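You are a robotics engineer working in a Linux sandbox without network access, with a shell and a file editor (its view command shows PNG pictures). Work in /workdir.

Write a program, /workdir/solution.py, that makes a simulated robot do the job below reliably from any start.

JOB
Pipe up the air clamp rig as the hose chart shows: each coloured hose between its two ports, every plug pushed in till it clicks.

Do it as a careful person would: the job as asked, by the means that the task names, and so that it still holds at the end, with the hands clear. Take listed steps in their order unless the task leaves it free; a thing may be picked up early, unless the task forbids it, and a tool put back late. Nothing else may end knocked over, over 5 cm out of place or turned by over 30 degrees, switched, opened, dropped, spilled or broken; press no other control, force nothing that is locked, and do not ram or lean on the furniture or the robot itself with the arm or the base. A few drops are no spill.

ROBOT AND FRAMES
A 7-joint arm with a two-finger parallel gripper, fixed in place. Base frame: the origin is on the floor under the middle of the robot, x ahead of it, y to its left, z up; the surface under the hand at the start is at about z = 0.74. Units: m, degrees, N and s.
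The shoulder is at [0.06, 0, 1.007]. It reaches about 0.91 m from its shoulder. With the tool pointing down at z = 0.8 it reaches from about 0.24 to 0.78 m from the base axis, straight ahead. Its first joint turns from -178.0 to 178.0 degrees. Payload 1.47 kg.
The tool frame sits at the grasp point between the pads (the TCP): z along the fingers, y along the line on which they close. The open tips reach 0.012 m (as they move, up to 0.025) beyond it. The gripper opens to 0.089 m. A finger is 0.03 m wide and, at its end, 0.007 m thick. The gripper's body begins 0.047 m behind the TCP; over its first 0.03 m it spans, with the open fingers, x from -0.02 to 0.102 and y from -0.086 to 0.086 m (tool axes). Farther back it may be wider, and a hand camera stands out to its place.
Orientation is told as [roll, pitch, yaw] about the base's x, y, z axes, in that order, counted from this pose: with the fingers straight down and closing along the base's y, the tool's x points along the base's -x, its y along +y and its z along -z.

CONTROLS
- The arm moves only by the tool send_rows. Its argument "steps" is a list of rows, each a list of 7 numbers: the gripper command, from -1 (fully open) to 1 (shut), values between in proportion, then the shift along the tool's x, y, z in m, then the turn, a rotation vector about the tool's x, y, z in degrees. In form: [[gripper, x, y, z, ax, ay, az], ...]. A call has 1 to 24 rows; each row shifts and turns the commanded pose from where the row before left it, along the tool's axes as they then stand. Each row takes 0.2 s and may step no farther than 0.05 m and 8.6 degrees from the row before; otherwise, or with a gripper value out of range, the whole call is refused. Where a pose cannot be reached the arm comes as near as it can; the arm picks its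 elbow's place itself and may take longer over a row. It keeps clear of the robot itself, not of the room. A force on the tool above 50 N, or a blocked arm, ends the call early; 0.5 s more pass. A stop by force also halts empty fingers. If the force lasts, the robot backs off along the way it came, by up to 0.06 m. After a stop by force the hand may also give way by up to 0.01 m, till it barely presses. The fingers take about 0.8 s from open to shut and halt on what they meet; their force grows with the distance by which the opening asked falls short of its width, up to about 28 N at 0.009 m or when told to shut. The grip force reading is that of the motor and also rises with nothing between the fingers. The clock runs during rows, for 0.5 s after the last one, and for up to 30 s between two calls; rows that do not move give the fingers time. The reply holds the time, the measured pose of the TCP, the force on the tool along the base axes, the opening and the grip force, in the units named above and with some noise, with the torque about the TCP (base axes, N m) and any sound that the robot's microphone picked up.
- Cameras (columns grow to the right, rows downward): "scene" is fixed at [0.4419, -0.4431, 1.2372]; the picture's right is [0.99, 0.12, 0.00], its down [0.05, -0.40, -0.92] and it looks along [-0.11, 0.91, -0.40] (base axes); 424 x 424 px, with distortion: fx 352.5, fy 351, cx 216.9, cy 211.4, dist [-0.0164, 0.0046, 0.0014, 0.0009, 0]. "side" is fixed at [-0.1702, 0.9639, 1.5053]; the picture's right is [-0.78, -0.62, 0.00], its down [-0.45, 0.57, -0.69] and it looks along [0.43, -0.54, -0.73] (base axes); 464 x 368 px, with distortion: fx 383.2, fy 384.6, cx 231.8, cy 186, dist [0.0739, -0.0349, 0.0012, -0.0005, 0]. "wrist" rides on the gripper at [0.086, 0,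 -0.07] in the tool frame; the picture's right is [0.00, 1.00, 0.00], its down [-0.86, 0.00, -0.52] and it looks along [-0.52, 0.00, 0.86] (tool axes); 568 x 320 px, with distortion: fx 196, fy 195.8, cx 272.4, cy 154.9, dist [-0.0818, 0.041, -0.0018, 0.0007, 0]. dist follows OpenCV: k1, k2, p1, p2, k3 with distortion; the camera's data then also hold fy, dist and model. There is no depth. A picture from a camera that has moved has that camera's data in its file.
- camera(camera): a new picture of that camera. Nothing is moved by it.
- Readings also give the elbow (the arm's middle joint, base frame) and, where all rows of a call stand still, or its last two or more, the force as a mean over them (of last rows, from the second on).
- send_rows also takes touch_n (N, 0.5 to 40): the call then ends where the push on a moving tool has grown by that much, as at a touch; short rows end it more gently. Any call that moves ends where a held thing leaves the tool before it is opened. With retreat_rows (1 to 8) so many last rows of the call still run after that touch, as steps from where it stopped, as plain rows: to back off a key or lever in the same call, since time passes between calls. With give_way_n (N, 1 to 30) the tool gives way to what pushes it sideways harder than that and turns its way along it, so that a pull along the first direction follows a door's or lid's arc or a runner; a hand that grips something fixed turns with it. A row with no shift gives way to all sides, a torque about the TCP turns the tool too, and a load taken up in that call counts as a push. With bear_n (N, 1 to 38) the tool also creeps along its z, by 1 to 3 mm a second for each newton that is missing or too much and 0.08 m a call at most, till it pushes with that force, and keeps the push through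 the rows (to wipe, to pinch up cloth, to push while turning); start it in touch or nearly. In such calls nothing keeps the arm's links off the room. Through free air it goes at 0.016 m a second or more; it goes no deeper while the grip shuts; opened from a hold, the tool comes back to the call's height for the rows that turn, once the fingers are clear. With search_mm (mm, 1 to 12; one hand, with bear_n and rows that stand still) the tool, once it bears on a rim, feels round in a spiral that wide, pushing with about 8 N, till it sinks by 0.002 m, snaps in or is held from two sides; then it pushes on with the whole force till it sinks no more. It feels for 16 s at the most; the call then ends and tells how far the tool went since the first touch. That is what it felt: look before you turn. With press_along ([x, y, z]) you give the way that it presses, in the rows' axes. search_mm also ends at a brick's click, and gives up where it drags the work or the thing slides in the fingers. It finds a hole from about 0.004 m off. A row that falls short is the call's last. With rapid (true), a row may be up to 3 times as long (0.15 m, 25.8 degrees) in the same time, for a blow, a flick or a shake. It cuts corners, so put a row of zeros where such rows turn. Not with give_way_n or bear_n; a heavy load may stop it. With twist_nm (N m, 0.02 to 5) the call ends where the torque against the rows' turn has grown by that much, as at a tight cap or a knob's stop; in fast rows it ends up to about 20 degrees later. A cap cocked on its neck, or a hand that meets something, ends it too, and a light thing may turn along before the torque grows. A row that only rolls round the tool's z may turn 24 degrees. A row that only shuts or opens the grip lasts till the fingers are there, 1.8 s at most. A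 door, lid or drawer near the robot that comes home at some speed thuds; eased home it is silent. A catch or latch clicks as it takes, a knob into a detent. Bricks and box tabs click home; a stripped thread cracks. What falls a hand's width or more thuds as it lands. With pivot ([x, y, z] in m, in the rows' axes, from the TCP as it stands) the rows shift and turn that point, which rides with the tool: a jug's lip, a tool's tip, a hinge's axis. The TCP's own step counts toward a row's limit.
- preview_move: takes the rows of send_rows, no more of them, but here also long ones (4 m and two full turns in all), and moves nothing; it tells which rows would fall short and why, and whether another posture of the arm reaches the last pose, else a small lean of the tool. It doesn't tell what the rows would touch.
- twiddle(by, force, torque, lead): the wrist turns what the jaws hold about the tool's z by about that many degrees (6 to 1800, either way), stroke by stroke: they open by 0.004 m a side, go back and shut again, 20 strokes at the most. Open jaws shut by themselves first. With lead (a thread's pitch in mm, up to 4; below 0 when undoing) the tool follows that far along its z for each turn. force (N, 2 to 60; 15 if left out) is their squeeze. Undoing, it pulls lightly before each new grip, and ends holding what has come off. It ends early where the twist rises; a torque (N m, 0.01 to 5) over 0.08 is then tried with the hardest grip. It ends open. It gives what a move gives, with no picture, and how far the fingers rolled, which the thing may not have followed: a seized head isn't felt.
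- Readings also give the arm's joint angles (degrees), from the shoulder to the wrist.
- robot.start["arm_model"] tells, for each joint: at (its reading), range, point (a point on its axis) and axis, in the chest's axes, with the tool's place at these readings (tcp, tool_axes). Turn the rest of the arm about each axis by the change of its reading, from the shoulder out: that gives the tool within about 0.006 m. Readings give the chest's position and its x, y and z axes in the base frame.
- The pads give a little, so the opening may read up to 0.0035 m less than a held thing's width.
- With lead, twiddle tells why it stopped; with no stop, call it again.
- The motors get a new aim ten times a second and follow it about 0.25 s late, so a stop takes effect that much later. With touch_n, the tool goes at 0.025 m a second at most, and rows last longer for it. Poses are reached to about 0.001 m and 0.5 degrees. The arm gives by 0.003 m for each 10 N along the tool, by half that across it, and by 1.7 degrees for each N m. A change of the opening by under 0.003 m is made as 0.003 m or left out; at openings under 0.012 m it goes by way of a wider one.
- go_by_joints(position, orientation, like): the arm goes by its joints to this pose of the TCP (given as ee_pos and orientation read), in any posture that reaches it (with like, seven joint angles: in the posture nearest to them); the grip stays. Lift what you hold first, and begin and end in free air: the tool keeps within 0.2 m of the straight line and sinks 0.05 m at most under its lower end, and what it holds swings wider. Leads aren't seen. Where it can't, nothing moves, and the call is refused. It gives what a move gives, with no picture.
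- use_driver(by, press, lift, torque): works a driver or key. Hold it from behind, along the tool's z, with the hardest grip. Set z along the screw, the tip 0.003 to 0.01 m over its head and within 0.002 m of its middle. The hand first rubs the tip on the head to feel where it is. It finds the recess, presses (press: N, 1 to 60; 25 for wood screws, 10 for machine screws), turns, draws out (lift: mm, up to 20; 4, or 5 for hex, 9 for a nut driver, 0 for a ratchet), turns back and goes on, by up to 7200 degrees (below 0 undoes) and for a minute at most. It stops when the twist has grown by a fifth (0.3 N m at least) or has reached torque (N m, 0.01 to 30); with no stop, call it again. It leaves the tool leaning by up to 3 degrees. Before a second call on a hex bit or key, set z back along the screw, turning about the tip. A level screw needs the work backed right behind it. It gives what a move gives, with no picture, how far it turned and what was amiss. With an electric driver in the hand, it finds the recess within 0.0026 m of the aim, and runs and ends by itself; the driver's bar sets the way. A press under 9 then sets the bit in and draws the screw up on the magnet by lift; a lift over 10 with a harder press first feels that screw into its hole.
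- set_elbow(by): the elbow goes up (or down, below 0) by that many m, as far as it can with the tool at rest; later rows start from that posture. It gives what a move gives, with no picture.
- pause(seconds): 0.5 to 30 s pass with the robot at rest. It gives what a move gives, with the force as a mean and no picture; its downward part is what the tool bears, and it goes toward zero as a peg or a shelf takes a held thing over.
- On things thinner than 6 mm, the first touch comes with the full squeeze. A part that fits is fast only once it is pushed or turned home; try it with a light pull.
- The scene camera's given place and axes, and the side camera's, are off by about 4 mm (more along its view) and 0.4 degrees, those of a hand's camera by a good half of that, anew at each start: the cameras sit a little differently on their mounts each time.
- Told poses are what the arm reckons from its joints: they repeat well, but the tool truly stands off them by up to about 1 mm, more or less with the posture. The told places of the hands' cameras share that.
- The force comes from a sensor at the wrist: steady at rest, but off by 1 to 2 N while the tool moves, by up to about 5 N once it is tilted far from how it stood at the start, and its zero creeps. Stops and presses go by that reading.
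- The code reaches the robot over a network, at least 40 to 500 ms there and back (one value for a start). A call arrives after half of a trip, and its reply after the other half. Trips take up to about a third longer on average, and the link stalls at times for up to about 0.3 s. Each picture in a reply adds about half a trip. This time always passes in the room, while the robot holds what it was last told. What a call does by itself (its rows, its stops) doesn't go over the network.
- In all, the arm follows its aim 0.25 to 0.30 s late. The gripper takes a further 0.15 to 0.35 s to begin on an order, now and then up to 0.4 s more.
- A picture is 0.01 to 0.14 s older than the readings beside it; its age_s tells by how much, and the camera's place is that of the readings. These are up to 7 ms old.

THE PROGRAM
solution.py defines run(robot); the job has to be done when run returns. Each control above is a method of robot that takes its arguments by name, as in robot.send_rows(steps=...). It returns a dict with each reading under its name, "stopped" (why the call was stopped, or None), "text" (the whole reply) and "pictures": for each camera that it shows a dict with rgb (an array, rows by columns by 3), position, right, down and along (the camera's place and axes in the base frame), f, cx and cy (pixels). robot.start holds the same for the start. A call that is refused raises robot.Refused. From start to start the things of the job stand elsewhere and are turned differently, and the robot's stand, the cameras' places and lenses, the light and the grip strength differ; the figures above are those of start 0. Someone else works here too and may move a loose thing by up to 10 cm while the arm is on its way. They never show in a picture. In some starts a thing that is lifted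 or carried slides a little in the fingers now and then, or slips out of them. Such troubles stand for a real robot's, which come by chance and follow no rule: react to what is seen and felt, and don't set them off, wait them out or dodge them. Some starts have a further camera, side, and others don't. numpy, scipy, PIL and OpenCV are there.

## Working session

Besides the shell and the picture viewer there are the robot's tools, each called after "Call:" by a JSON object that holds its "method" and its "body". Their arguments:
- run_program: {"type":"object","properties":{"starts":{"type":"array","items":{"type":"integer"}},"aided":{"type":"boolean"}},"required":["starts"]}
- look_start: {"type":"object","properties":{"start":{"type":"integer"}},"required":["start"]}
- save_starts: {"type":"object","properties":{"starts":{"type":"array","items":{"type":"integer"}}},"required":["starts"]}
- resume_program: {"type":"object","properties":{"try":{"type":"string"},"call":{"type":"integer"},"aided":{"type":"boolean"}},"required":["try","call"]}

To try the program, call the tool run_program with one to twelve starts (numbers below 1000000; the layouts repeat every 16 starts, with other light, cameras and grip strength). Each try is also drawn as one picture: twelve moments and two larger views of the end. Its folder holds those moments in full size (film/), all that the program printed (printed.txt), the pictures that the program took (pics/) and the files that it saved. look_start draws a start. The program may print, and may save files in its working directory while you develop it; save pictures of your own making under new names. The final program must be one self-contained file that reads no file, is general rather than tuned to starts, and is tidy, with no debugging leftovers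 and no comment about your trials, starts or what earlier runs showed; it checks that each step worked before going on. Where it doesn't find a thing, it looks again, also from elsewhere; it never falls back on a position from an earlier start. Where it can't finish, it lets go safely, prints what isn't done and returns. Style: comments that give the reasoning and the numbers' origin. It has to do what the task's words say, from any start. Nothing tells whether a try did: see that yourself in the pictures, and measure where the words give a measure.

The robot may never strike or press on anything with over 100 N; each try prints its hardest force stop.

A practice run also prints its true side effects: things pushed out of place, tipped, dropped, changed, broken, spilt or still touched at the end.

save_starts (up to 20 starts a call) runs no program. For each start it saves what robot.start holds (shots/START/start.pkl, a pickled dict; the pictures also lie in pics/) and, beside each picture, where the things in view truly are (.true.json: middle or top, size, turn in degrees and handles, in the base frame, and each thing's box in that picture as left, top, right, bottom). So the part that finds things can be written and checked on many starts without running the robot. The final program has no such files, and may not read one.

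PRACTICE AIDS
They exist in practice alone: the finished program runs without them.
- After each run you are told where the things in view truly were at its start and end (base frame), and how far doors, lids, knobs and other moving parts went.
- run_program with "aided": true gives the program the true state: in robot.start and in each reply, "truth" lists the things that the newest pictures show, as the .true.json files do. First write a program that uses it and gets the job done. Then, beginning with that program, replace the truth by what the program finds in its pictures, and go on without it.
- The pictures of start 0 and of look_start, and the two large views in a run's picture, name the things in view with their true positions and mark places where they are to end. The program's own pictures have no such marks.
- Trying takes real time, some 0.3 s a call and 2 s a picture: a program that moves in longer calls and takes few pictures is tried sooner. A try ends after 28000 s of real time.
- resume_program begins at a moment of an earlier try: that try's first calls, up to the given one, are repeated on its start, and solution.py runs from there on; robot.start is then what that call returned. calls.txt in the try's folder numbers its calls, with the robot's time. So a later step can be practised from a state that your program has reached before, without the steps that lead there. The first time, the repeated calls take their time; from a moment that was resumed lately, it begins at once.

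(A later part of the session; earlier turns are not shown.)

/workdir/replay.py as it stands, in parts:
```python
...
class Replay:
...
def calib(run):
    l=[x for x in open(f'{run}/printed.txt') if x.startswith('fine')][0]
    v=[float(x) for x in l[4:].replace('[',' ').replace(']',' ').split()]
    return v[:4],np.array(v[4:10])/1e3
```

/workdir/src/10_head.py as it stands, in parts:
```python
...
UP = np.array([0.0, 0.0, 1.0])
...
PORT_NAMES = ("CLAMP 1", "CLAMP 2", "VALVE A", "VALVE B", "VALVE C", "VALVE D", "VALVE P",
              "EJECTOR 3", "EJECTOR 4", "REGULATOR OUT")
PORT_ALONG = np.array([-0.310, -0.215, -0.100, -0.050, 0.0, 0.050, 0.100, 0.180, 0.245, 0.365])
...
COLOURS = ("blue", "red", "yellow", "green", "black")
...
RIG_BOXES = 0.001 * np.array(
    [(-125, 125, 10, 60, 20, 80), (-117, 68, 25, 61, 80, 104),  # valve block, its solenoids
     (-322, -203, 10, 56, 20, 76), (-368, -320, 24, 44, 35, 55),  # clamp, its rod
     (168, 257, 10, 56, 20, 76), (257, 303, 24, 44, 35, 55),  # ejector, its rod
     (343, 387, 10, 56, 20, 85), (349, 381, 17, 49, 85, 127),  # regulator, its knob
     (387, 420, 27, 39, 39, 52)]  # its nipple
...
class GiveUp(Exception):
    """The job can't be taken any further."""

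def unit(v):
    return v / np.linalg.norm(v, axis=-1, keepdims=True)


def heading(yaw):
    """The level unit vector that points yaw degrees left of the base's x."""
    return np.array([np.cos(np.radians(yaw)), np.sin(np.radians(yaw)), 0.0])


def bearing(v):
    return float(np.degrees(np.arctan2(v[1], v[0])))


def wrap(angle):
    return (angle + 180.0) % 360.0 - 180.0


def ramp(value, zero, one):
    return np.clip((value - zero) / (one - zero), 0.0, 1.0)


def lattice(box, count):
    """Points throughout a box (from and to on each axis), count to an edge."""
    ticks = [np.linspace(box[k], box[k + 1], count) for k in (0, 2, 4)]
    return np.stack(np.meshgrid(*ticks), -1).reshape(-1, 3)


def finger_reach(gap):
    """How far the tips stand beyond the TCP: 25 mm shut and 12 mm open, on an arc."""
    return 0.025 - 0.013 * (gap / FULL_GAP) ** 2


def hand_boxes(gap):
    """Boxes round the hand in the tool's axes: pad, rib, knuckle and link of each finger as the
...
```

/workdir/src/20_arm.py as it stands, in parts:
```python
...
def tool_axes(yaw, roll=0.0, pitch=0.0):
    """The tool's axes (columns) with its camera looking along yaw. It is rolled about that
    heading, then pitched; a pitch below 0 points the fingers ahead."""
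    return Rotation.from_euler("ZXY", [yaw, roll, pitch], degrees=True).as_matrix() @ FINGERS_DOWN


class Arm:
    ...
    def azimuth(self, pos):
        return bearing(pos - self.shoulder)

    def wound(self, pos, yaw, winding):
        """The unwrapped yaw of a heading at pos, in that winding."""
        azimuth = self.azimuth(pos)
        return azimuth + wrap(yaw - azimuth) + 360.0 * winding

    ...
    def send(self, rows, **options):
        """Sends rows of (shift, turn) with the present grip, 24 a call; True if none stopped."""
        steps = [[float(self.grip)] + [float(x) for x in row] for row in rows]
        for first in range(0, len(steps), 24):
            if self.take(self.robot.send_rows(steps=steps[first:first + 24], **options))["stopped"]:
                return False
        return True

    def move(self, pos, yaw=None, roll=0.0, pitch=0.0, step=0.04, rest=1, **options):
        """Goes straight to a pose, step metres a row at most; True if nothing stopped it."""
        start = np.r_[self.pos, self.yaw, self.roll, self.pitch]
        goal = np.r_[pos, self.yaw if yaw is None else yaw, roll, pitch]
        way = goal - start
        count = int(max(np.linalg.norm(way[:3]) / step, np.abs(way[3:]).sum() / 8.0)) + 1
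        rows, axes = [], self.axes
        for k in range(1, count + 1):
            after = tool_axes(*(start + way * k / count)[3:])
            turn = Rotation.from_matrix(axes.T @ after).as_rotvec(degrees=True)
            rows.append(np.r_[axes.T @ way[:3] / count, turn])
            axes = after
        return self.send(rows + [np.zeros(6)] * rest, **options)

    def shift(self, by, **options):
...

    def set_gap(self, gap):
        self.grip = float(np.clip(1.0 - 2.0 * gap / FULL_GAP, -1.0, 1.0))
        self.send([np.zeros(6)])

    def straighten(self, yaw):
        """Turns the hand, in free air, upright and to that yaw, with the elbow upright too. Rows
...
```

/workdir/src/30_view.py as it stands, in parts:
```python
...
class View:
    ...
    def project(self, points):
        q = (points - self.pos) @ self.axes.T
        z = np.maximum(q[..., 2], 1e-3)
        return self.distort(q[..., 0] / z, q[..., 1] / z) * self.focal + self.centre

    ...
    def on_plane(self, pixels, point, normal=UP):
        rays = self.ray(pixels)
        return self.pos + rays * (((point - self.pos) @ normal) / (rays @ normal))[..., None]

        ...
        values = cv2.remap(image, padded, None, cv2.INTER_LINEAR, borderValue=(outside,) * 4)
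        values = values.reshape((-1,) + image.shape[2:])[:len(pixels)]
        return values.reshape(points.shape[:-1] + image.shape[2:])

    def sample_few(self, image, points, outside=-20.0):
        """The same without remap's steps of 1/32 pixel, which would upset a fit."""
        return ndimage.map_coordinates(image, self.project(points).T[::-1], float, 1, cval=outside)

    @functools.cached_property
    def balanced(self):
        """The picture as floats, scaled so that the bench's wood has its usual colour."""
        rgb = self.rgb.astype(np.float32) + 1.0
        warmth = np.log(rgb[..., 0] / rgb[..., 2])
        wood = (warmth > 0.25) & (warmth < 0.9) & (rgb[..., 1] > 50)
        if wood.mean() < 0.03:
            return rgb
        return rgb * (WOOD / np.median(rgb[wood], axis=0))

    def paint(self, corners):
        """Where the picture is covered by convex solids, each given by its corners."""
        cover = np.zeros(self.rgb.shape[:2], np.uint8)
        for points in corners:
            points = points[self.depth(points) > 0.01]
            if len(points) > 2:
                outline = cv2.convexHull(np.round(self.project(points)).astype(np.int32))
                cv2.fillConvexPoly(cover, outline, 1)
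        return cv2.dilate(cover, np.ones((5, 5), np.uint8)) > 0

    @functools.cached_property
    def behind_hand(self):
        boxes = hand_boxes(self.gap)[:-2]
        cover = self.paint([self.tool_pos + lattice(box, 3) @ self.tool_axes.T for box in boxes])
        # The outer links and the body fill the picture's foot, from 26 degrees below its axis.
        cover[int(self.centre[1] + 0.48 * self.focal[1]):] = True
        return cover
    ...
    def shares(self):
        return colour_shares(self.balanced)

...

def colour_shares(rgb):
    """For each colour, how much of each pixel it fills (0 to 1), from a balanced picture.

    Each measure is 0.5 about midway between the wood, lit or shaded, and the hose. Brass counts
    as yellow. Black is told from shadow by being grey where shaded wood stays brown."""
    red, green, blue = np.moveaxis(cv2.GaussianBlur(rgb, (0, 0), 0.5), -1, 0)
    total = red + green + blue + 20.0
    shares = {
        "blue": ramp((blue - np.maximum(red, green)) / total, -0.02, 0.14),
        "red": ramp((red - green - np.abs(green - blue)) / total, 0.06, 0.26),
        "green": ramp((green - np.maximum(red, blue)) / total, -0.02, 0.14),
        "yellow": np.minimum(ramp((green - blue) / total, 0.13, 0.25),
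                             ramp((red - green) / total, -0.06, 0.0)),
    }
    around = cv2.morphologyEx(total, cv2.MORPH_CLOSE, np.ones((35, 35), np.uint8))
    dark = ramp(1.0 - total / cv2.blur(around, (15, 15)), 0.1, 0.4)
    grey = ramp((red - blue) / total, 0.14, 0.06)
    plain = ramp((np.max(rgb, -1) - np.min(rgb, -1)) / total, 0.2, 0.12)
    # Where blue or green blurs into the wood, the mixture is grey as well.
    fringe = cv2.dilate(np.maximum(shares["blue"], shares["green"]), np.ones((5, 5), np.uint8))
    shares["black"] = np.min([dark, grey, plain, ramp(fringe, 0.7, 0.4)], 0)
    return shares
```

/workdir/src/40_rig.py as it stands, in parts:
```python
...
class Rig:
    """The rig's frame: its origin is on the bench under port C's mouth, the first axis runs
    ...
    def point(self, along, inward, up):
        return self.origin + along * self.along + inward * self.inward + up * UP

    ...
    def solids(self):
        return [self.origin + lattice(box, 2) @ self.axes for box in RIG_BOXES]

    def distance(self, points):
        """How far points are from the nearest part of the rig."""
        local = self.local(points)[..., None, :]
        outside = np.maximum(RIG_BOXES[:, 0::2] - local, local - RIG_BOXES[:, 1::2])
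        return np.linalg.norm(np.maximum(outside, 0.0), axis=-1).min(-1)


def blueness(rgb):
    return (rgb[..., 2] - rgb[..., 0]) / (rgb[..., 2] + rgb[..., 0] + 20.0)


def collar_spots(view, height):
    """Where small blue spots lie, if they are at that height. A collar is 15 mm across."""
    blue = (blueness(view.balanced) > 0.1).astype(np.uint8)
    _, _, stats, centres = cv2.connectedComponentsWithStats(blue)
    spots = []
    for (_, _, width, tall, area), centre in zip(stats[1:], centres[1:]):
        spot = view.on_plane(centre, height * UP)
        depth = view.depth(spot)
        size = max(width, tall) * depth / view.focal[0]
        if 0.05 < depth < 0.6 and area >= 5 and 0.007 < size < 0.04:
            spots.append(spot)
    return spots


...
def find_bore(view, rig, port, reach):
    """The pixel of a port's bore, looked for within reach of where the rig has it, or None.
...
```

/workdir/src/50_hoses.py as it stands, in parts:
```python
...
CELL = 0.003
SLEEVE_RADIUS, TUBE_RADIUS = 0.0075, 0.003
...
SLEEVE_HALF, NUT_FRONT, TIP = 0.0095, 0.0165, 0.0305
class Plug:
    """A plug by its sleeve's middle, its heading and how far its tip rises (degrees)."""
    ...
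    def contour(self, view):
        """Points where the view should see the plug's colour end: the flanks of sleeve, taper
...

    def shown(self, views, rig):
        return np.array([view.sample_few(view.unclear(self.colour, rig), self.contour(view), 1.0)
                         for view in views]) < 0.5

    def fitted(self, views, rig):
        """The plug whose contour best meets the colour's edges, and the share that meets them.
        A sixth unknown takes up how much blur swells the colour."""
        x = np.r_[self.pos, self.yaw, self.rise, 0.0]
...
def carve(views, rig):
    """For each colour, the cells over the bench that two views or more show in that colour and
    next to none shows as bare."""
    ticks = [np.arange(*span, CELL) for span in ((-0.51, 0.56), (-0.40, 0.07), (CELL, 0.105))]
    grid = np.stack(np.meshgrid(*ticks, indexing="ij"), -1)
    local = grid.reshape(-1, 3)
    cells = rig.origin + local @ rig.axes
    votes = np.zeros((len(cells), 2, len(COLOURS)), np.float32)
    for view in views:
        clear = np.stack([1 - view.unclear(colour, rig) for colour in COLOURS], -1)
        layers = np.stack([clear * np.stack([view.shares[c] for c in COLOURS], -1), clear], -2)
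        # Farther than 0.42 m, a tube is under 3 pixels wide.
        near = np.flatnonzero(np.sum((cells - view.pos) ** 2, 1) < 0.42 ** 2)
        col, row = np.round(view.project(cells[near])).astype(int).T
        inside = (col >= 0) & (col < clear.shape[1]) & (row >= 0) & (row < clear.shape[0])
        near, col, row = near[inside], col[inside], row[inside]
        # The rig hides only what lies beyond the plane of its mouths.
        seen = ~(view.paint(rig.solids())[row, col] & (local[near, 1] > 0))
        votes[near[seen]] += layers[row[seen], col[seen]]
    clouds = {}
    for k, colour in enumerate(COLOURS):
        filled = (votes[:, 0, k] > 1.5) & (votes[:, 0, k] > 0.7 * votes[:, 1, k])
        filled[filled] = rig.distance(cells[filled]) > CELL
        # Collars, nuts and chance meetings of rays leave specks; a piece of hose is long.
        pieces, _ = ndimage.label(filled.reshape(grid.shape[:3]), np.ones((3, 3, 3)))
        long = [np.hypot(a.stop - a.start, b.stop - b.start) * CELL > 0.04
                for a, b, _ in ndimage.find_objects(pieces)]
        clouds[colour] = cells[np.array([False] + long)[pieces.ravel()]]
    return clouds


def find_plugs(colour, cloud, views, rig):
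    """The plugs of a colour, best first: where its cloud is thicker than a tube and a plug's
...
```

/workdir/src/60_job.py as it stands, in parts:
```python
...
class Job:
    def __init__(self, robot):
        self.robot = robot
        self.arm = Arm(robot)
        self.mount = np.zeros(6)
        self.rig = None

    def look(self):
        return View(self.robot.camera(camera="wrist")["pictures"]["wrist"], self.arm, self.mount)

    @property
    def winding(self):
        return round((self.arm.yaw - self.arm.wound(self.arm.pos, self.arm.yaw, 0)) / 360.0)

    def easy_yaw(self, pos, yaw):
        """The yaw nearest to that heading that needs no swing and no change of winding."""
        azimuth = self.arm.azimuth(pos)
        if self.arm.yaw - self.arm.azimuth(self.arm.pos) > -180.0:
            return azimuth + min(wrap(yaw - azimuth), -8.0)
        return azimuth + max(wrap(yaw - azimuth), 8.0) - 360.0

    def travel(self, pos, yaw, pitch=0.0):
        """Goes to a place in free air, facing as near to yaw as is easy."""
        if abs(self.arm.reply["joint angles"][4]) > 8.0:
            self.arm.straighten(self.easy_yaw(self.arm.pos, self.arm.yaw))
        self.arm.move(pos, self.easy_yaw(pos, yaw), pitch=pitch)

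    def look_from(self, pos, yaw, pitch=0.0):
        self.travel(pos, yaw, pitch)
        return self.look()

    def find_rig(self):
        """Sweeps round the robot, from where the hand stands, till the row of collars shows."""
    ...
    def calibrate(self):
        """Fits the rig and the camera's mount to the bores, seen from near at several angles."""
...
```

View /workdir/v/a.png

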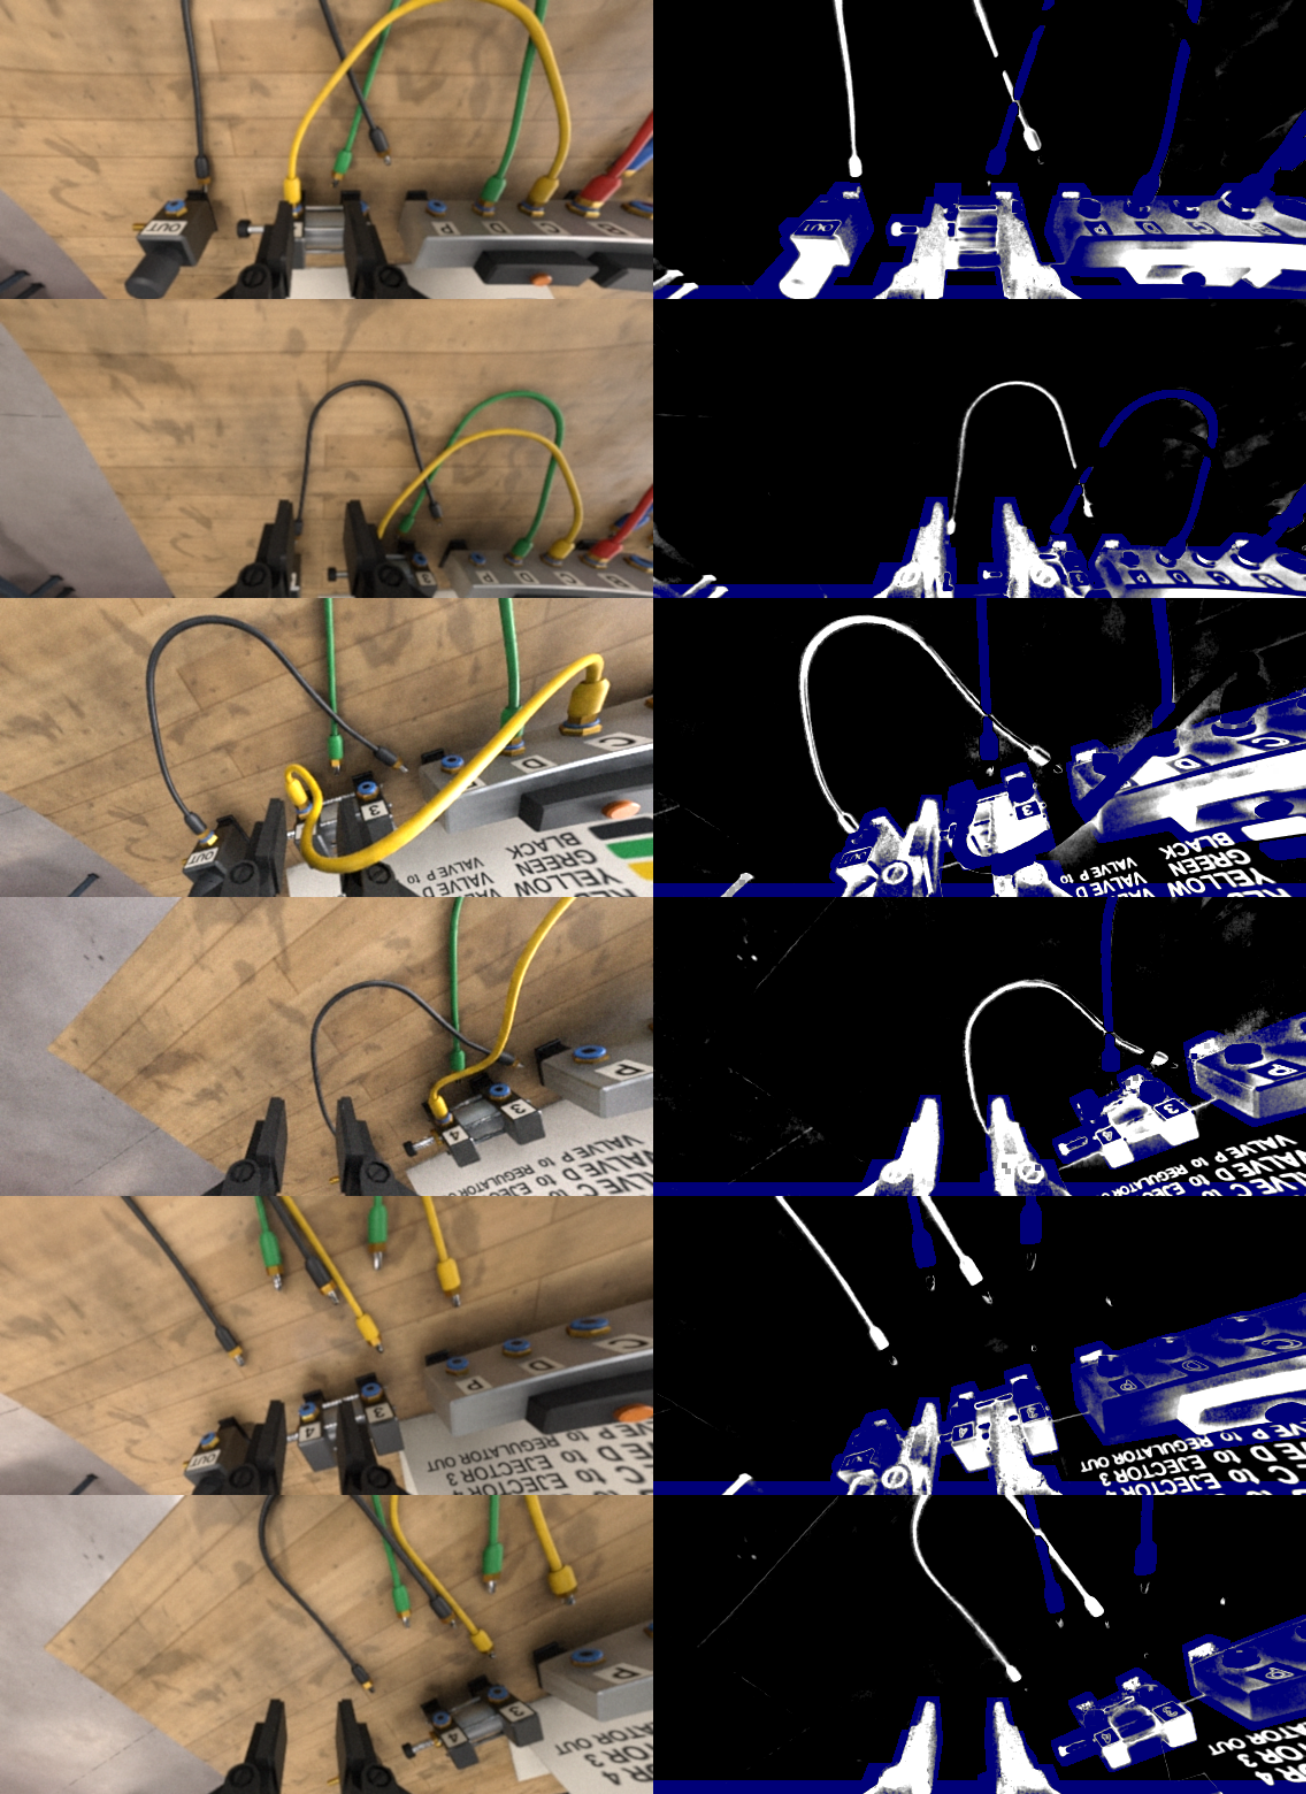

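```bash
cd /workdir && python - <<'EOF'
s=open('src/30_view.py').read()
a=s.index("    @functools.cache\n    def unclear"); b=s.index("def colour_shares")
s=s[:a]+'''    @functools.cache
    def unclear(self, colour, rig):
        """1 where that colour could be hidden: by the hand or by another hose. Black can only be
        told in front of the wood, as the rig, the chart and the room have black of their own."""
        others = np.max([share for name, share in self.shares.items() if name != colour], 0)
        hidden = (others > 0.5) & (self.shares[colour] < 0.5)
        hidden = cv2.dilate(hidden.astype(np.uint8), np.ones((3, 3), np.uint8)) > 0
        if colour == "black":
            wood = (blueness(cv2.blur(self.balanced, (3, 3))) < -0.15).astype(np.uint8)
            hidden |= cv2.morphologyEx(wood, cv2.MORPH_CLOSE, np.ones((31, 31), np.uint8)) == 0
            hidden |= self.paint(rig.solids())
        return (hidden | self.behind_hand).astype(np.float32)


def blueness(rgb):
    return (rgb[..., 2] - rgb[..., 0]) / (rgb[..., 2] + rgb[..., 0] + 20.0)


'''+s[b:]
s=s.replace('''    shares["black"] = np.min([dark, grey, plain, ramp(fringe, 0.7, 0.4)], 0)
''','''    black = np.min([dark, grey, plain, ramp(fringe, 0.7, 0.4)], 0)
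    # A highlight runs along the tube and would split it in two.
    shares["black"] = cv2.morphologyEx(black, cv2.MORPH_CLOSE, np.ones((5, 5), np.uint8))
''').replace("grey = ramp((red - blue) / total, 0.14, 0.06)","grey = ramp((red - blue) / total, 0.15, 0.07)")
open('src/30_view.py','w').write(s)
s=open('src/40_rig.py').read()
a=s.index("def blueness"); b=s.index("def collar_spots")
s=s[:a]+s[b:]
s=s.replace('''    def distance(self, points):''','''    def skin(self):
        """Points on the rig's surface, 4 mm apart."""
        points = []
        for box in RIG_BOXES:
            ticks = [np.linspace(low, high, int((high - low) / 0.004) + 2)
                     for low, high in box.reshape(3, 2)]
            grid = np.stack(np.meshgrid(*ticks), -1).reshape(-1, 3)
            points.append(grid[np.any((grid == box[0::2]) | (grid == box[1::2]), 1)])
        return self.origin + np.vstack(points) @ self.axes

    def distance(self, points):''')
open('src/40_rig.py','w').write(s)
s=open('src/50_hoses.py').read()
s=s.replace('''    def shown(self, views, rig):
        return np.array([view.sample_few(view.unclear(self.colour, rig), self.contour(view), 1.0)
                         for view in views]) < 0.5
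''','''    def shown(self, views, rig):
        """Which contour points can be seen. The rim is judged 4 mm back, as its own nut would
        pass for a yellow hose in the way."""
        back = np.r_[np.zeros(16), np.full(5, 0.004)][:, None] * self.axis
        return np.array([view.sample_few(view.unclear(self.colour, rig),
                                         self.contour(view) - back, 1.0) for view in views]) < 0.5
''')
s=s.replace('''        filled = (votes[:, 0, k] > 1.5) & (votes[:, 0, k] > 0.7 * votes[:, 1, k])
''','''        filled = votes[:, 0, k] > np.maximum(needed, 0.65 * votes[:, 1, k])
''').replace('''    clouds = {}
''','''    # Two views can also pair one leg of a hose with the other, high over the bench.
    needed = np.where(local[:, 2] < 0.025, 1.5, 2.3)
    clouds = {}
''').replace("(CELL, 0.105)","(CELL, 0.12)")
open('src/50_hoses.py','w').write(s)
EOF
cat > src/55_hand.py <<'EOF'
# --------------------------------------------------------------------------- taking hold

def box_distances(points, pos, axes, boxes):
    """How far each point lies outside the nearest of some boxes in the tool's axes."""
    local = ((points - pos) @ axes)[:, None]
    boxes = np.array(boxes)
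    return np.maximum(boxes[:, 0::2] - local, local - boxes[:, 1::2]).max(-1).min(-1)


def points_near(points, pos, reach):
    return points[np.linalg.norm((points - pos)[:, :2], axis=1) < reach]


class Grasp:
    """The hand's pose to take something round, of that radius, whose axis passes centre."""

    def __init__(self, rig, centre, radius, yaw, slack, roll=0.0, pitch=0.0):
        self.yaw, self.roll, self.pitch = yaw, roll, pitch
        self.width, self.gap = 2 * radius, 2 * (radius + slack)
        self.axes = tool_axes(yaw, roll, pitch)
        self.down = self.axes[:, 2]
        # The tips go 9 mm past the axis, or as far as the bench lets their lowest corner.
        drop = 0.015 * abs(self.axes[2, 0]) + (self.gap / 2 + 0.007) * abs(self.axes[2, 1])
        self.bite = min(0.009, (centre[2] - rig.bench - drop - 0.2 * radius) / -self.down[2])
        self.pos = centre + (self.bite - finger_reach(self.width)) * self.down

    def distances(self, points):
        """How far points are from all that the hand sweeps as it comes down and shuts."""
        boxes = np.array(hand_boxes(self.gap)
                         + [(-0.015, 0.015, -self.gap / 2, self.gap / 2, 0, finger_reach(0))])
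        boxes[:, 4] = -1.0
        return box_distances(points, self.pos, self.axes, boxes)


def measure_nut(view):
    """The pixel of the middle of the held nut's front edge, or None, and how strongly each half
    row beyond it shows an edge across the stem. The picture's rows run across the plug."""
    col, row = view.project(view.tool_pos + view.tool_axes @ [-0.021, 0.0, 0.012])
    cols, rows = col + np.arange(-12.0, 12.1, 0.5), row + np.arange(-22.0, 42.0, 0.5)
    patch = cv2.remap(view.balanced, *np.float32(np.meshgrid(cols, rows)), cv2.INTER_LINEAR)
    # Brass has 0.22 of this in any shade, wood 0.09 and the steel of the stem none.
    brass = (patch[..., :2].min(-1) - patch[..., 2]) / (patch.sum(-1) + 20.0)
    middle = brass[:, np.abs(cols - col) <= 3.0].mean(1)
    falls = np.flatnonzero((middle[:-1] > 0.12) & (middle[1:] <= 0.12))
    falls = [k for k in falls if 10 <= k < 80 and middle[k - 7:k - 2].min() > 0.15]
    if not falls:
        return None, None
    k = falls[0]
    weights = ramp(brass[k - 9:k - 3].mean(0), 0.12, 0.18)
    nut = np.array([weights @ cols / weights.sum(),
                    rows[k] + 0.5 * (middle[k] - 0.12) / (middle[k] - middle[k + 1])])
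    logs = np.log(patch + 12.0)
    tones = np.dstack([logs.mean(-1), 2.0 * (logs[..., 0] - logs[..., 2])])
    change = np.linalg.norm(ndimage.gaussian_filter(tones, (2.5, 1, 0), order=(1, 0, 0)), axis=-1)
    return nut, change[k:k + 44, np.abs(cols - nut[0]) <= 3.0].mean(1)


class Hold:
    """How a plug may lie in the fingers, as many weighted guesses in the tool's axes.

    The pads set it straight sideways, but it can pivot and slide between them. The hand's camera
    looks along that same plane, so pictures and touches at the port have to settle it together.
    """
    COUNT = 40000

    def __init__(self, plug, arm):
        dice = np.random.default_rng(0)
        middle = (plug.pos - arm.pos) @ arm.axes * [1, 0, 1]
        rise = np.degrees(np.arcsin(-plug.axis @ arm.axes[:, 2]))
        # Half of the guesses stay as grasped, to within the fit. The others have slid: down,
        # and tip up, the way that the hose's weight pulls.
        slid = np.arange(self.COUNT) % 2
        spread = np.where(slid[:, None], [0.002, 0.0005, 0.0025, 10.0], [0.0008, 0.0005, 0.0005, 1.5])
        noise = dice.normal(size=(self.COUNT, 4)) * spread + slid[:, None] * [0, 0, 0.0015, 7.0]
        self.weights = np.where(slid, 0.3, 0.7)
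        self.middles, self.rises = middle + noise[:, :3], rise + noise[:, 3]
        cos, sin = np.cos(np.radians(self.rises)), np.sin(np.radians(self.rises))
        self.ahead = np.stack([-cos, 0 * cos, -sin], 1)
        self.above = np.stack([sin, 0 * cos, -cos], 1)
        self.tips = self.middles + TIP * self.ahead

    def weigh(self, miss, doubt):
        """Takes in a measurement, by each guess's miss in units of its noise. With the
        likelihood doubt the measurement is nonsense."""
        self.weights = self.weights * (np.exp(-0.5 * miss ** 2) + doubt)
        self.weights /= self.weights.sum()

    def see(self, views):
        """Takes in pictures with different backgrounds; False if they don't show the nut."""
        nuts, edges = zip(*[measure_nut(view) for view in views])
        if nuts[-1] is None:
            return False
        view = views[-1]
        nut, tip = (view.project(view.tool_pos + points @ view.tool_axes.T) for points in (
            self.middles + NUT_FRONT * self.ahead + 0.006 * self.above,
            self.tips + 0.003 * self.above))
        self.weigh((nut[:, 0] - nuts[-1][0]) / 1.0, 0.01)
        self.weigh((nut[:, 1] - nuts[-1][1]) / 0.8, 0.001)
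        # The stem's end is the one edge that stays put while the background moves.
        same = [edge for other, edge in zip(nuts, edges)
                if other is not None and abs(other[1] - nuts[-1][1]) < 1.2]
        if len(same) > 1:
            length = 5.0 + 0.5 * np.prod(np.array(same) + 0.005, 0)[10:].argmax()
            self.length=length
            self.weigh((tip[:, 1] - nut[:, 1] - length) / 0.8, 0.003)
        self.nut=nuts[-1]
        return True

    @property
    def rise(self):
        return np.average(self.rises, weights=self.weights)

    def best_tip(self, axes, inward):
        """The place of the tip that, aimed at a bore, gets in for the most guesses."""
        across = np.cross(inward, UP)
        frame = np.array([across, UP, inward]) @ axes
        tips = self.tips @ frame.T
        mean = np.average(tips, axis=0, weights=self.weights)
        ticks = np.arange(-0.0101, 0.0102, 0.0002)
        chance = np.histogram2d(*(tips - mean)[:, :2].T, bins=ticks, weights=self.weights)[0]
        best = np.unravel_index(ndimage.gaussian_filter(chance, 4.0).argmax(), chance.shape)
        return (mean + np.r_[ticks[list(best)] + 0.0001, 0.0]) @ frame

    def missed(self, arm, mouth, inward):
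        """Takes in that the tip now rests on the collar's face and not in its bore."""
        tips = arm.pos + self.tips @ arm.axes.T - mouth
        depth = tips @ inward
        # Pressed with 15 N, the pads give by 1.2 mm; the bore's chamfer takes 1.2 mm as well.
        self.weigh((depth - 0.0012) / 0.0007, 0.02)
        off = np.linalg.norm(tips - depth[:, None] * inward, axis=1)
        self.weights *= 0.03 + ramp(off, 0.0008, 0.0018)


EOF
cat > src/57_scene.py <<'EOF'
# ------------------------------------------------------------------------------- the planning

CROWDED = 4.0  # cells of other hoses in the hand's way; a tube under one finger makes about 15


class Scene:
    """What a round of pictures shows, and which holds are to be had in it."""

    def __init__(self, views, rig, arm, seated):
        self.views, self.rig, self.arm = views, rig, arm
        self.clouds = carve(views, rig)
        homes = [rig.ports[port] - NUT_FRONT * rig.inward for port in seated]
        self.solid = np.vstack([rig.skin()] + [
            home + lattice((-0.0075, 0.0075, -0.016, 0.016, -0.006, 0.006), 6) @ rig.axes
            for home in homes])
        self.ends = {colour: [home for home, port in zip(homes, seated) if seated[port] == colour]
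                     for colour in COLOURS}
        self.loose = {}
        for colour, ends in self.ends.items():
            plugs = find_plugs(colour, self.clouds[colour], views, rig) if len(ends) < 2 else []
            self.loose[colour] = [plug for plug in plugs if all(
                np.linalg.norm(plug.pos - home) > 0.018 for home in homes)][:2 - len(ends)]

    def others(self, colour):
        return np.vstack([cloud for name, cloud in self.clouds.items() if name != colour])

    def crowding(self, grasp, hoses):
        """How many cells of hose are in a grasp's way; inf if something rigid is."""
        if np.any(grasp.distances(points_near(self.solid, grasp.pos, 0.12)) < 0.002):
            return np.inf
        return ramp(grasp.distances(points_near(hoses, grasp.pos, 0.12)), 0.001, -0.002).sum()

    def covering(self, plug, hoses):
        """How many cells of hose lie over a plug's nose, where they would be lifted with it."""
        box = (-TIP - 0.002, 0.0, -0.006, 0.006, -1.0, -0.004)
        near = points_near(hoses, plug.pos, 0.04)
        return np.sum(box_distances(near, plug.pos, tool_axes(plug.yaw, 0, -plug.rise), [box]) < 0)

    def route(self, grasp, port):
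        """The cost, winding and roll of the easiest way for the arm from a grasp to a port. The
        winding can't change with a hose in the hand. A roll about the plug's axis leans the
        wrist towards the shoulder, which brings far ports within reach."""
        arm, routes = self.arm, []
        for winding in (0, -1):
            pick = max(arm.swing(pos, arm.wound(pos, grasp.yaw, winding), grasp.roll, grasp.pitch)
                       for pos in (grasp.pos, grasp.pos - 0.06 * grasp.down))
            for roll in (0.0, 15.0, -15.0):
                swing = max(pick, self.port_swing(port, winding, roll))
                cost = (swing / 15.0) ** 2 + abs(roll) / 15.0 + 0.5 * (winding != arm.winding)
                routes.append((cost if swing < 55.0 else np.inf, winding, roll))
        return min(routes)

    @functools.cache
    def port_swing(self, port, winding, roll):
        yaw = self.rig.yaw
        pos = self.rig.ports[port] - 0.012 * self.rig.inward - 0.019 * tool_axes(yaw, roll)[:, 2]
        return self.arm.swing(pos, self.arm.wound(pos, yaw, winding), roll)

    def plug_grasp(self, plug, port):
        """The cost of the best grasp of a plug that is meant for a port, the grasp, its route."""
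        own = self.clouds[plug.colour]
        hoses = np.vstack([self.others(plug.colour),
                           own[np.linalg.norm(own - plug.pos, axis=1) > 0.055]])
        covering, best = self.covering(plug, hoses), (np.inf, None, None)
        # The pads are 30 mm wide: 4.5 mm behind the sleeve's middle, they hold all of it and
        # stay 6 mm short of the collar when it is home.
        for back, slack, roll, lean in itertools.product(
                (0.0045, 0.010), (0.006, 0.003), (0.0, 8.0, -8.0), (0.0, 10.0)):
            pitch = float(np.clip(-plug.rise * (abs(plug.rise) > 4.0), -25.0, 0.0)) - lean
            grasp = Grasp(self.rig, plug.pos - back * plug.axis, SLEEVE_RADIUS, plug.yaw, slack,
                          roll, pitch)
            cost = (back - 0.0045) * 200 + (0.006 - slack) * 200 + abs(roll) / 4 + lean / 5
            if cost >= best[0] or grasp.bite < 0.0025 or not -28.0 < plug.rise + pitch < 10.0:
                continue
            crowding = self.crowding(grasp, hoses) + covering
            route = self.route(grasp, port)
            cost += route[0] + crowding + 30.0 * (crowding > CROWDED)
            if cost < best[0]:
                best = (cost, grasp, route)
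        return best

    def port_for(self, plug, ports):
        """Which of its hose's free ports a plug is for: left to left, so that no loop forms."""
        if len(ports) == 1:
            return ports[0]
        plugs = self.loose[plug.colour]
        rest = (sum(other.pos for other in plugs if other is not plug) if len(plugs) == 2
                else self.clouds[plug.colour].mean(0))
        right = np.cross(sum(other.axis for other in plugs), UP)
        return min(ports) if (rest - plug.pos) @ right > 0 else max(ports)

    def tube_grasps(self, colour):
        """Free grasps on a hose's tube, 15 mm apart, each facing more or less towards the rig."""
        cloud, hoses = self.clouds[colour], self.others(colour)
        plugs = [plug.pos for plug in self.loose[colour]] + self.ends[colour]
        grasps, taken = [], np.zeros(len(cloud), bool)
        for k in np.argsort(cloud[:, 2]):
            if taken[k]:
                continue
            away = np.linalg.norm(cloud - cloud[k], axis=1)
            taken |= away < 0.015
            piece = cloud[away < 0.02]
            centre = piece.mean(0)
            spread, directions = np.linalg.eigh((piece - centre)[:, :2].T @ (piece - centre)[:, :2])
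            if (len(piece) < 12 or spread[1] < 6 * spread[0]
                    or any(np.linalg.norm(centre - pos) < 0.031 for pos in plugs)):
                continue
            yaw = self.rig.yaw + (bearing(directions[:, 1]) - self.rig.yaw + 90.0) % 180.0 - 90.0
            # Views from above leave the cloud too tall, so the tube is taken to lie at its foot.
            centre[2] = max(np.percentile(piece[:, 2], 10), self.rig.bench + TUBE_RADIUS)
            grasp = Grasp(self.rig, centre, TUBE_RADIUS, yaw, 0.006)
            own = cloud[np.abs((cloud - centre) @ grasp.axes[:, 1]) > 0.014]
            if self.crowding(grasp, np.vstack([hoses, own])) < CROWDED:
                grasps.append(grasp)
        return grasps

    def best_winding(self, *poses):
        """The least swing and its winding for some (pos, yaw) of the upright hand."""
        arm = self.arm
        return min((max(arm.swing(pos, arm.wound(pos, yaw, winding)) for pos, yaw in poses)
                    + 5.0 * (winding != arm.winding), winding) for winding in (0, -1))

    def shifts(self, plug, port):
        """Ways to draw a plug that can't be taken to where it can, by its tube: each with its
        cost, grasp, shift, turn and winding."""
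        rig, hoses = self.rig, self.others(plug.colour)
        for grasp in self.tube_grasps(plug.colour):
            lever = (plug.pos - grasp.pos) * [1, 1, 0]
            length = np.linalg.norm(lever)
            if length > 0.15 or lever @ plug.axis < 0.8 * length:
                continue
            # Held near the plug, the tube steers it; held farther off, it can only tow it.
            ways = (0, 30, -30, 60, -60, 90, -90, 130, -130) if length < 0.06 else (0, 25, -25)
            turn = float(np.clip(wrap(rig.yaw - plug.yaw), -45.0, 45.0)) * (length < 0.06)
            for way, far, turn in itertools.product(ways, (0.035, 0.06, 0.09), {0.0, turn}):
                shift = -far * heading(bearing(lever) + way)
                pos = grasp.pos + shift + length * heading(bearing(lever) + turn)
                pos[2] = rig.bench + SLEEVE_RADIUS
                moved = Plug(plug.colour, pos, plug.yaw + turn)
                # It won't land just there, so the fingers get 12 mm a side to spare.
                then = Grasp(rig, pos, SLEEVE_RADIUS, moved.yaw, 0.012)
                swing, winding = self.best_winding((grasp.pos, grasp.yaw),
                                                   (grasp.pos + shift, grasp.yaw + turn))
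                cost = (self.route(then, port)[0] + (swing / 20.0) ** 2 + 40.0 * length
                        + 20.0 * far + abs(way) / 45.0 + self.strain(plug.colour, pos))
                if np.isfinite(cost) and swing < 55.0:
                    cost += 0.2 * (self.crowding(then, hoses) + self.covering(moved, hoses))
                    cost += 20.0 * ramp(rig.distance(pos + TIP * moved.axis), 0.015, 0.0)
                    yield cost, grasp, shift, turn, winding

    def strain(self, colour, pos):
        """The cost of laying a plug near the bench's front edge, or far from its seated mate."""
        return 100.0 * max(-0.2 - self.rig.local(pos)[1], 0.0) + sum(
            100.0 * max(np.linalg.norm(pos - end) - 0.26, 0.0) for end in self.ends[colour])

    def pulls(self, colour):
        """Ways to draw a hose whose plug doesn't show out from the rig, as in shifts."""
        known = [plug.pos for plug in self.loose[colour]] + self.ends[colour]
        for grasp in self.tube_grasps(colour):
            # The hidden plug is at the end of the leg that is farthest from the known one.
            cost = -40.0 * self.rig.local(grasp.pos)[1] + sum(
                100.0 * max(0.09 - np.linalg.norm(grasp.pos - pos), 0.0) for pos in known)
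            shift = -0.06 * unit(heading(grasp.yaw) + self.rig.inward)
            swing, winding = self.best_winding((grasp.pos, grasp.yaw), (grasp.pos + shift, grasp.yaw))
            if swing < 55.0:
                cost += (swing / 20.0) ** 2 + self.strain(colour, grasp.pos + shift)
                yield 10.0 + cost, grasp, shift, 0.0, winding

    def headroom(self, colour, start, goal, yaws):
        """The least height of the TCP at which the hand and a held plug pass over everything
        from start to goal, by 8 mm."""
        points = np.vstack([self.solid, self.others(colour)])
        boxes = np.array(hand_boxes(0.03) + [(-0.037, 0.03, -0.008, 0.008, 0.0, 0.027)])
        height = self.rig.bench
        for share in np.linspace(0, 1, int(np.linalg.norm(goal - start) / 0.015) + 2):
            pos, yaw = start + share * (goal - start), yaws[0] + share * (yaws[1] - yaws[0])
            near = points_near(points, pos, 0.14)
            local = ((near - pos) @ tool_axes(yaw))[:, None, :2]
            under = np.all((local > boxes[:, 0:4:2] - 0.004) & (local < boxes[:, 1:4:2] + 0.004), -1)
            height = np.max((near[:, 2:] + boxes[:, 5] + 0.008)[under], initial=height)
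        return height


EOF
python - <<'EOF'
s=open('/workdir/src/20_arm.py').read()
s=s.replace('''    def wound(self, pos, yaw, winding):''','''    @property
    def winding(self):
        return round((self.yaw - self.wound(self.pos, self.yaw, 0)) / 360.0)

    def wound(self, pos, yaw, winding):''')
s=s.replace('''        """Goes straight to a pose, step metres a row at most; True if nothing stopped it."""''','''        """Goes straight to a pose, step metres a row at most; True if it got there."""''')
s=s.replace('''        return self.send(rows + [np.zeros(6)] * rest, **options)
''','''        went = self.send(rows + [np.zeros(6)] * rest, **options)
        return went and np.linalg.norm(self.pos - pos) < 0.004 and abs(self.yaw - goal[3]) < 3.0
''')
s=s.replace('''    def set_gap(self, gap):''','''    def nudge(self, by):
        """Moves the motors' aim, which under a load isn't where the tool is, and lets it settle."""
        count = int(np.linalg.norm(by) / 0.004) + 1
        return self.send([np.r_[by @ self.axes / count, 0, 0, 0]] * count + [np.zeros(6)] * 2)

    def set_gap(self, gap):''')
open('/workdir/src/20_arm.py','w').write(s)
s=open('/workdir/src/10_head.py').read()
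s=s.replace('''def unit(v):''','''class Setback(Exception):
    """A step didn't work; the robot lets go, looks again and plans anew."""


def unit(v):''')
open('/workdir/src/10_head.py','w').write(s)
s=open('/workdir/src/60_job.py').read()
a=s.index("    @property\n    def winding"); b=s.index("    def easy_yaw")
s=s[:a]+s[b:]
s=s.replace('''        self.rig = None
''','''        self.rig = None
        self.chart = {}  # port: colour, as it should be
        self.seated = {}  # port: colour, as it is
        self.tried = []  # where grasps have failed
        self.rest = None  # where to lay down what the hand holds
''')
s=s.rstrip()+'''

    def survey(self, wide=False):
        """Looks over the bench from two rows of places, or from three if something is missing."""
        rig, arm = self.rig, self.arm
        stations = [(along, -0.16, 0.17) for along in (-0.32, -0.16, 0.0, 0.16, 0.32)]
        stations += [(along, -0.05, 0.15) for along in (0.36, 0.22, 0.07, -0.08, -0.24)]
        first = np.argmin([np.linalg.norm(rig.point(*place) - arm.pos) for place in stations])
        stations = stations[first:] + stations[:first]
        if wide:
            stations += [(along, -0.25, 0.2) for along in (-0.38, -0.2, 0.0, 0.2, 0.4)]
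            stations += [(along, -0.09, 0.17) for along in (0.44, 0.29, 0.15, 0.0, -0.15, -0.32)]
        views = [self.look_from(rig.point(*place), rig.yaw) for place in stations]
        for port in list(self.seated):
            if sum(find_bore(view, rig, port, 0.003) is not None for view in views) > 1:
                print(f"The {self.seated.pop(port)} plug has come out of {PORT_NAMES[port]}.")
        return Scene(views, rig, arm, self.seated)

    def hover(self, grasp, winding):
        """Brings the hand over a grasp in that winding, well above the rig. Returns its yaw."""
        rig, arm = self.rig, self.arm
        if winding != arm.winding:
            # A full turn of the hand, made where its camera sweeps clear of the chart.
            place = rig.point(np.clip(rig.local(grasp.pos)[0], -0.2, 0.3), -0.12, 0.2)
            self.travel(place, rig.yaw)
            arm.straighten(arm.azimuth(place) + (-335.0 if winding else -25.0))
        yaw = arm.wound(grasp.pos, grasp.yaw, winding)
        self.travel(grasp.pos * [1, 1, 0] + (rig.bench + 0.15) * UP - 0.03 * heading(yaw), yaw)
        return yaw

    def look_closely(self, scene, plug, grasp, yaw):
        """Fits a plug anew from three places close over it."""
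        ahead, aside = heading(yaw), heading(yaw + 90.0)
        places = [plug.pos + 0.04 * side * aside - 0.025 * ahead + 0.1 * UP for side in (1, -1)]
        places.append(plug.pos - 0.005 * ahead + 0.085 * UP)
        height = max(scene.headroom(plug.colour, place, places[2], (yaw, yaw)) for place in places)
        views = []
        for place in places:
            self.arm.move(np.r_[place[:2], max(place[2], height)], yaw, grasp.roll, grasp.pitch)
            views.append(self.look())
        found, met = plug.fitted(views, self.rig)
        self.close=(found,met)
        if met < 0.55 or np.linalg.norm(found.pos - plug.pos) > 0.008:
            raise Setback(f"the {plug.colour} plug is not where it was")
        return found

    def take(self, grasp, yaw):
        """Comes down on a grasp along the fingers, shuts them and checks what they hold."""
        arm = self.arm
        arm.set_gap(grasp.gap)
        above = max(arm.pos[2] - grasp.pos[2], 0.04) / -grasp.down[2]
        pose = (yaw, grasp.roll, grasp.pitch)
        if not arm.move(grasp.pos - above * grasp.down, *pose):
            raise Setback("the arm doesn't reach the grasp")
        arm.move(grasp.pos, *pose, touch_n=5)
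        # The tips may stop on the bench itself, but a tube under them leaves them 5 mm short.
        if np.linalg.norm(arm.pos - grasp.pos) > 0.0025:
            raise Setback("something is under the fingers")
        arm.set_gap(0.0)
        if not grasp.width - 0.003 < arm.gap < grasp.width + 0.0015:
            raise Setback(f"the fingers shut to {1000 * arm.gap:.1f} mm")
        self.rest = (grasp.pos - 0.008 * grasp.down, *pose)

    def carry(self, pos, *pose):
        """Moves with a hose in hand, gently enough to notice if it catches or slips out."""
        width = self.arm.gap
        there = self.arm.move(pos, *pose, touch_n=5)
        if self.arm.gap < width - 0.003:
            self.rest = None
            raise Setback("the hose slipped out")
        if not there:
            raise Setback("the hose has caught on something")

    def let_go(self):
        """Lays down what the hand holds, opens it and lifts it clear."""
        arm = self.arm
        if self.rest is not None:
            pos, *pose = self.rest
            height = max(arm.pos[2], pos[2])
            if self.rig.local(arm.pos)[1] > -0.06 and arm.pos[2] > pos[2] + 0.01:
                arm.shift(-0.02 * self.rig.inward, touch_n=8)
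            if arm.move(np.r_[pos[:2], height], *pose, touch_n=5):
                arm.move(pos, *pose, touch_n=5)
            else:
                arm.shift((pos[2] - arm.pos[2]) * UP, touch_n=5)
        self.rest = None
        arm.set_gap(0.024)
        arm.shift(-0.05 * arm.axes[:, 2], step=0.02)
        along, inward, up = self.rig.local(arm.pos)
        arm.move(self.rig.point(along, min(inward, -0.05), max(up, 0.15)), arm.yaw)

    def push(self, hold_depth, home):
        """Pushes towards a port in steps till it clicks (True), or the force tells that it won't.

        hold_depth gives how deep the tip is. In a bore it passes 5.5 mm before the force reaches
        15 N; home takes up to 35 N. The arm sags under the push, so each step also yields to the
        force across the bore. The force is taken off again at the end."""
        arm, inward = self.arm, self.rig.inward
        arm.heard, tare, step = "", arm.force, (0.005 - hold_depth()) * inward
        self.pushlog=[]
        while arm.nudge(step):
            force = arm.force - tare
            push = -force @ inward
            self.pushlog.append((round(hold_depth()*1e3,1),round(push)))
            if (arm.heard or push > 41.0 or hold_depth() > home
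                    or (push > 15.0 and hold_depth() < 0.0055)):
                break
            step = min(0.003, (45.0 - push) * 0.0004) * inward + 0.0002 * (force + push * inward)
        return tare

    def plug_in(self, scene, plug, port, winding, roll):
        """Carries the held plug to its port and pushes it home."""
        rig, arm = self.rig, self.arm
        hold, mouth = Hold(plug, arm), rig.ports[port]
        yaw = arm.wound(mouth, rig.yaw, winding)
        pitch = float(np.clip(hold.rise, -28.0, 6.0))

        def tcp(depth):
            axes = tool_axes(yaw, roll, pitch)
            return mouth + depth * rig.inward - axes @ hold.best_tip(axes, rig.inward)

        # A tip that lies under the rig has to come out backwards before it can rise.
        under = rig.local(plug.pos + TIP * plug.axis)[1] + 0.006
        if under > 0.0:
            back = min(under / max(plug.axis @ rig.inward, 0.5), 0.06) * heading(plug.yaw)
            self.carry(arm.pos - back + 0.003 * UP, arm.yaw, arm.roll, arm.pitch)
        front = tcp(-0.045) + 0.012 * UP
        height = max(front[2], scene.headroom(plug.colour, arm.pos, front, (arm.yaw, yaw)))
        self.carry(np.r_[arm.pos[:2], height], arm.yaw, arm.roll, arm.pitch)
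        self.carry(np.r_[front[:2], height], yaw, roll, pitch)
        views = []
        for place in (front, tcp(-0.033), tcp(-0.024)):
            self.carry(place, yaw, roll, pitch)
            views.append(self.look())
        self.hold=hold
        if not hold.see(views):
            raise Setback("the nut doesn't show between the fingers")
        if hold.rise > 12.0:
            raise Setback("the plug has pivoted in the fingers")
        pitch = float(np.clip(hold.rise, -28.0, 6.0))
        # Seen from here, the bore also corrects the arm's own error. Its height rests as much
        # on the camera's mount as on that, so half of the change is taken.
        bore = find_bore(views[-1], rig, port, 0.004)
        if bore is not None:
            change = views[-1].on_plane(bore, mouth, rig.inward) - mouth
            mouth = mouth + change * [1.0, 1.0, 0.5]
        self.change=rig.axes@(mouth-rig.ports[port])
        for _ in range(8):
            self.carry(tcp(-0.005), yaw, roll, pitch)
            tip = hold.best_tip(arm.axes, rig.inward)

            def depth():
                return (arm.pos + arm.axes @ tip - mouth) @ rig.inward

            tare = self.push(depth, 0.019)
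            reached, clicked = depth(), "snap" in arm.heard
            self.poked(locals())
            if reached < 0.0055 and not clicked:
                hold.missed(arm, mouth, rig.inward)
            # The arm has given by 0.39 mm for each newton.
            arm.nudge(0.00035 * (arm.force - tare) @ rig.inward * rig.inward)
            if reached > 0.0055 or clicked:
                self.rest = None
                return clicked
            arm.nudge(-0.005 * rig.inward)
        raise Setback(f"the plug doesn't find the bore of {PORT_NAMES[port]}")

    def poked(self,l): pass

    def pipe(self, scene, plug, port, grasp, route):
        """Takes one plug to its port."""
        yaw = self.hover(grasp, route[1])
        plug = self.look_closely(scene, plug, grasp, yaw)
        _, grasp, route = scene.plug_grasp(plug, port)
        if grasp is None or route[1] != self.arm.winding:
            raise Setback(f"the {plug.colour} plug can't be taken as planned")
        self.take(grasp, self.arm.wound(grasp.pos, grasp.yaw, route[1]))
        if not self.plug_in(scene, plug, port, *route[1:]):
            raise Setback(f"no click at {PORT_NAMES[port]}")
        self.seated[port] = plug.colour
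        print(f"The {plug.colour} hose has clicked into {PORT_NAMES[port]}.")

    def draw(self, grasp, shift, turn, winding):
        """Takes a hose by its tube and draws it over the bench."""
        yaw = self.hover(grasp, winding)
        self.take(grasp, yaw)
        self.rest = None
        self.carry(grasp.pos + 0.008 * UP, yaw)
        self.carry(grasp.pos + shift + 0.008 * UP, yaw + turn)

    def choose(self, scene):
        """The next thing to do, as a place to hold and a function that does it."""
        options, stuck = [], []
        for colour, plugs in scene.loose.items():
            ports = [port for port, wanted in self.chart.items()
                     if wanted == colour and port not in self.seated]
            if len(plugs) < len(ports):
                stuck.append(scene.pulls(colour))
            for plug in plugs:
                port = scene.port_for(plug, ports)
                cost, grasp, route = scene.plug_grasp(plug, port)
                stuck.append(scene.shifts(plug, port))
                # A hose is finished before the next is laid over it. Its outer end goes first:
                # the other is then dragged round to the side where the wrist has room.
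                inner = abs(PORT_ALONG[port]) < max(abs(PORT_ALONG[ports]))
                cost += 3.0 * (len(ports) - 1) + 3.0 * inner
                if grasp is not None:
                    options.append((cost + self.grudge(grasp), grasp,
                                    functools.partial(self.pipe, scene, plug, port, grasp, route)))
        self.options=options
        if not options or min(option[0] for option in options) > 25.0:
            options += [(15.0 + cost + self.grudge(way[0]), way[0], functools.partial(self.draw, *way))
                        for cost, *way in itertools.chain(*stuck)]
        best = min(options, key=lambda option: option[0], default=(np.inf,))
        return best[1:] if np.isfinite(best[0]) else (None, None)

    def grudge(self, grasp):
        """The added cost of a grasp at a place where others have come to nothing."""
        return 12.0 * sum(np.linalg.norm(grasp.pos - place) < 0.015 for place in self.tried)

    def work(self):
        self.rig = self.find_rig()
        self.calibrate()
        self.chart = dict(enumerate("red blue blue red yellow green black green yellow black".split()))
        self.arm.shift(0.04 * UP)
        self.arm.set_gap(0.024)
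        for _ in range(40):
            scene = self.survey()
            if self.seated == self.chart:
                return
            grasp, action = self.choose(scene)
            if action is None:
                grasp, action = self.choose(self.survey(wide=True))
            if action is None:
                raise GiveUp("no hold is to be had on the remaining hoses")
            try:
                action()
            except Setback as setback:
                print(f"Trying again: {setback}.")
                self.tried.append(grasp.pos)
            self.let_go()
        raise GiveUp("too many tries")


def run(robot):
    job = Job(robot)
    try:
        job.work()
    except GiveUp as reason:
        print(f"Not finished: {reason}.")
'''
open('/workdir/src/60_job.py','w').write(s)
EOF
cat > dev_tail.py <<'EOF'
import pickle, traceback, time as _time
class Logged:
    def __init__(s, robot):
        s.r = robot; s.start = robot.start; s.Refused = robot.Refused; s.log = [('start', {}, s.strip(robot.start))]
    def strip(s, r):
        r = dict(r); r['pictures'] = {c: {k: v for k, v in p.items() if k != 'rgb'} for c, p in r.get('pictures', {}).items()}
        return r
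    def __getattr__(s, name):
        def call(**k):
            try:
                r = getattr(s.r, name)(**k)
            except s.Refused as e:
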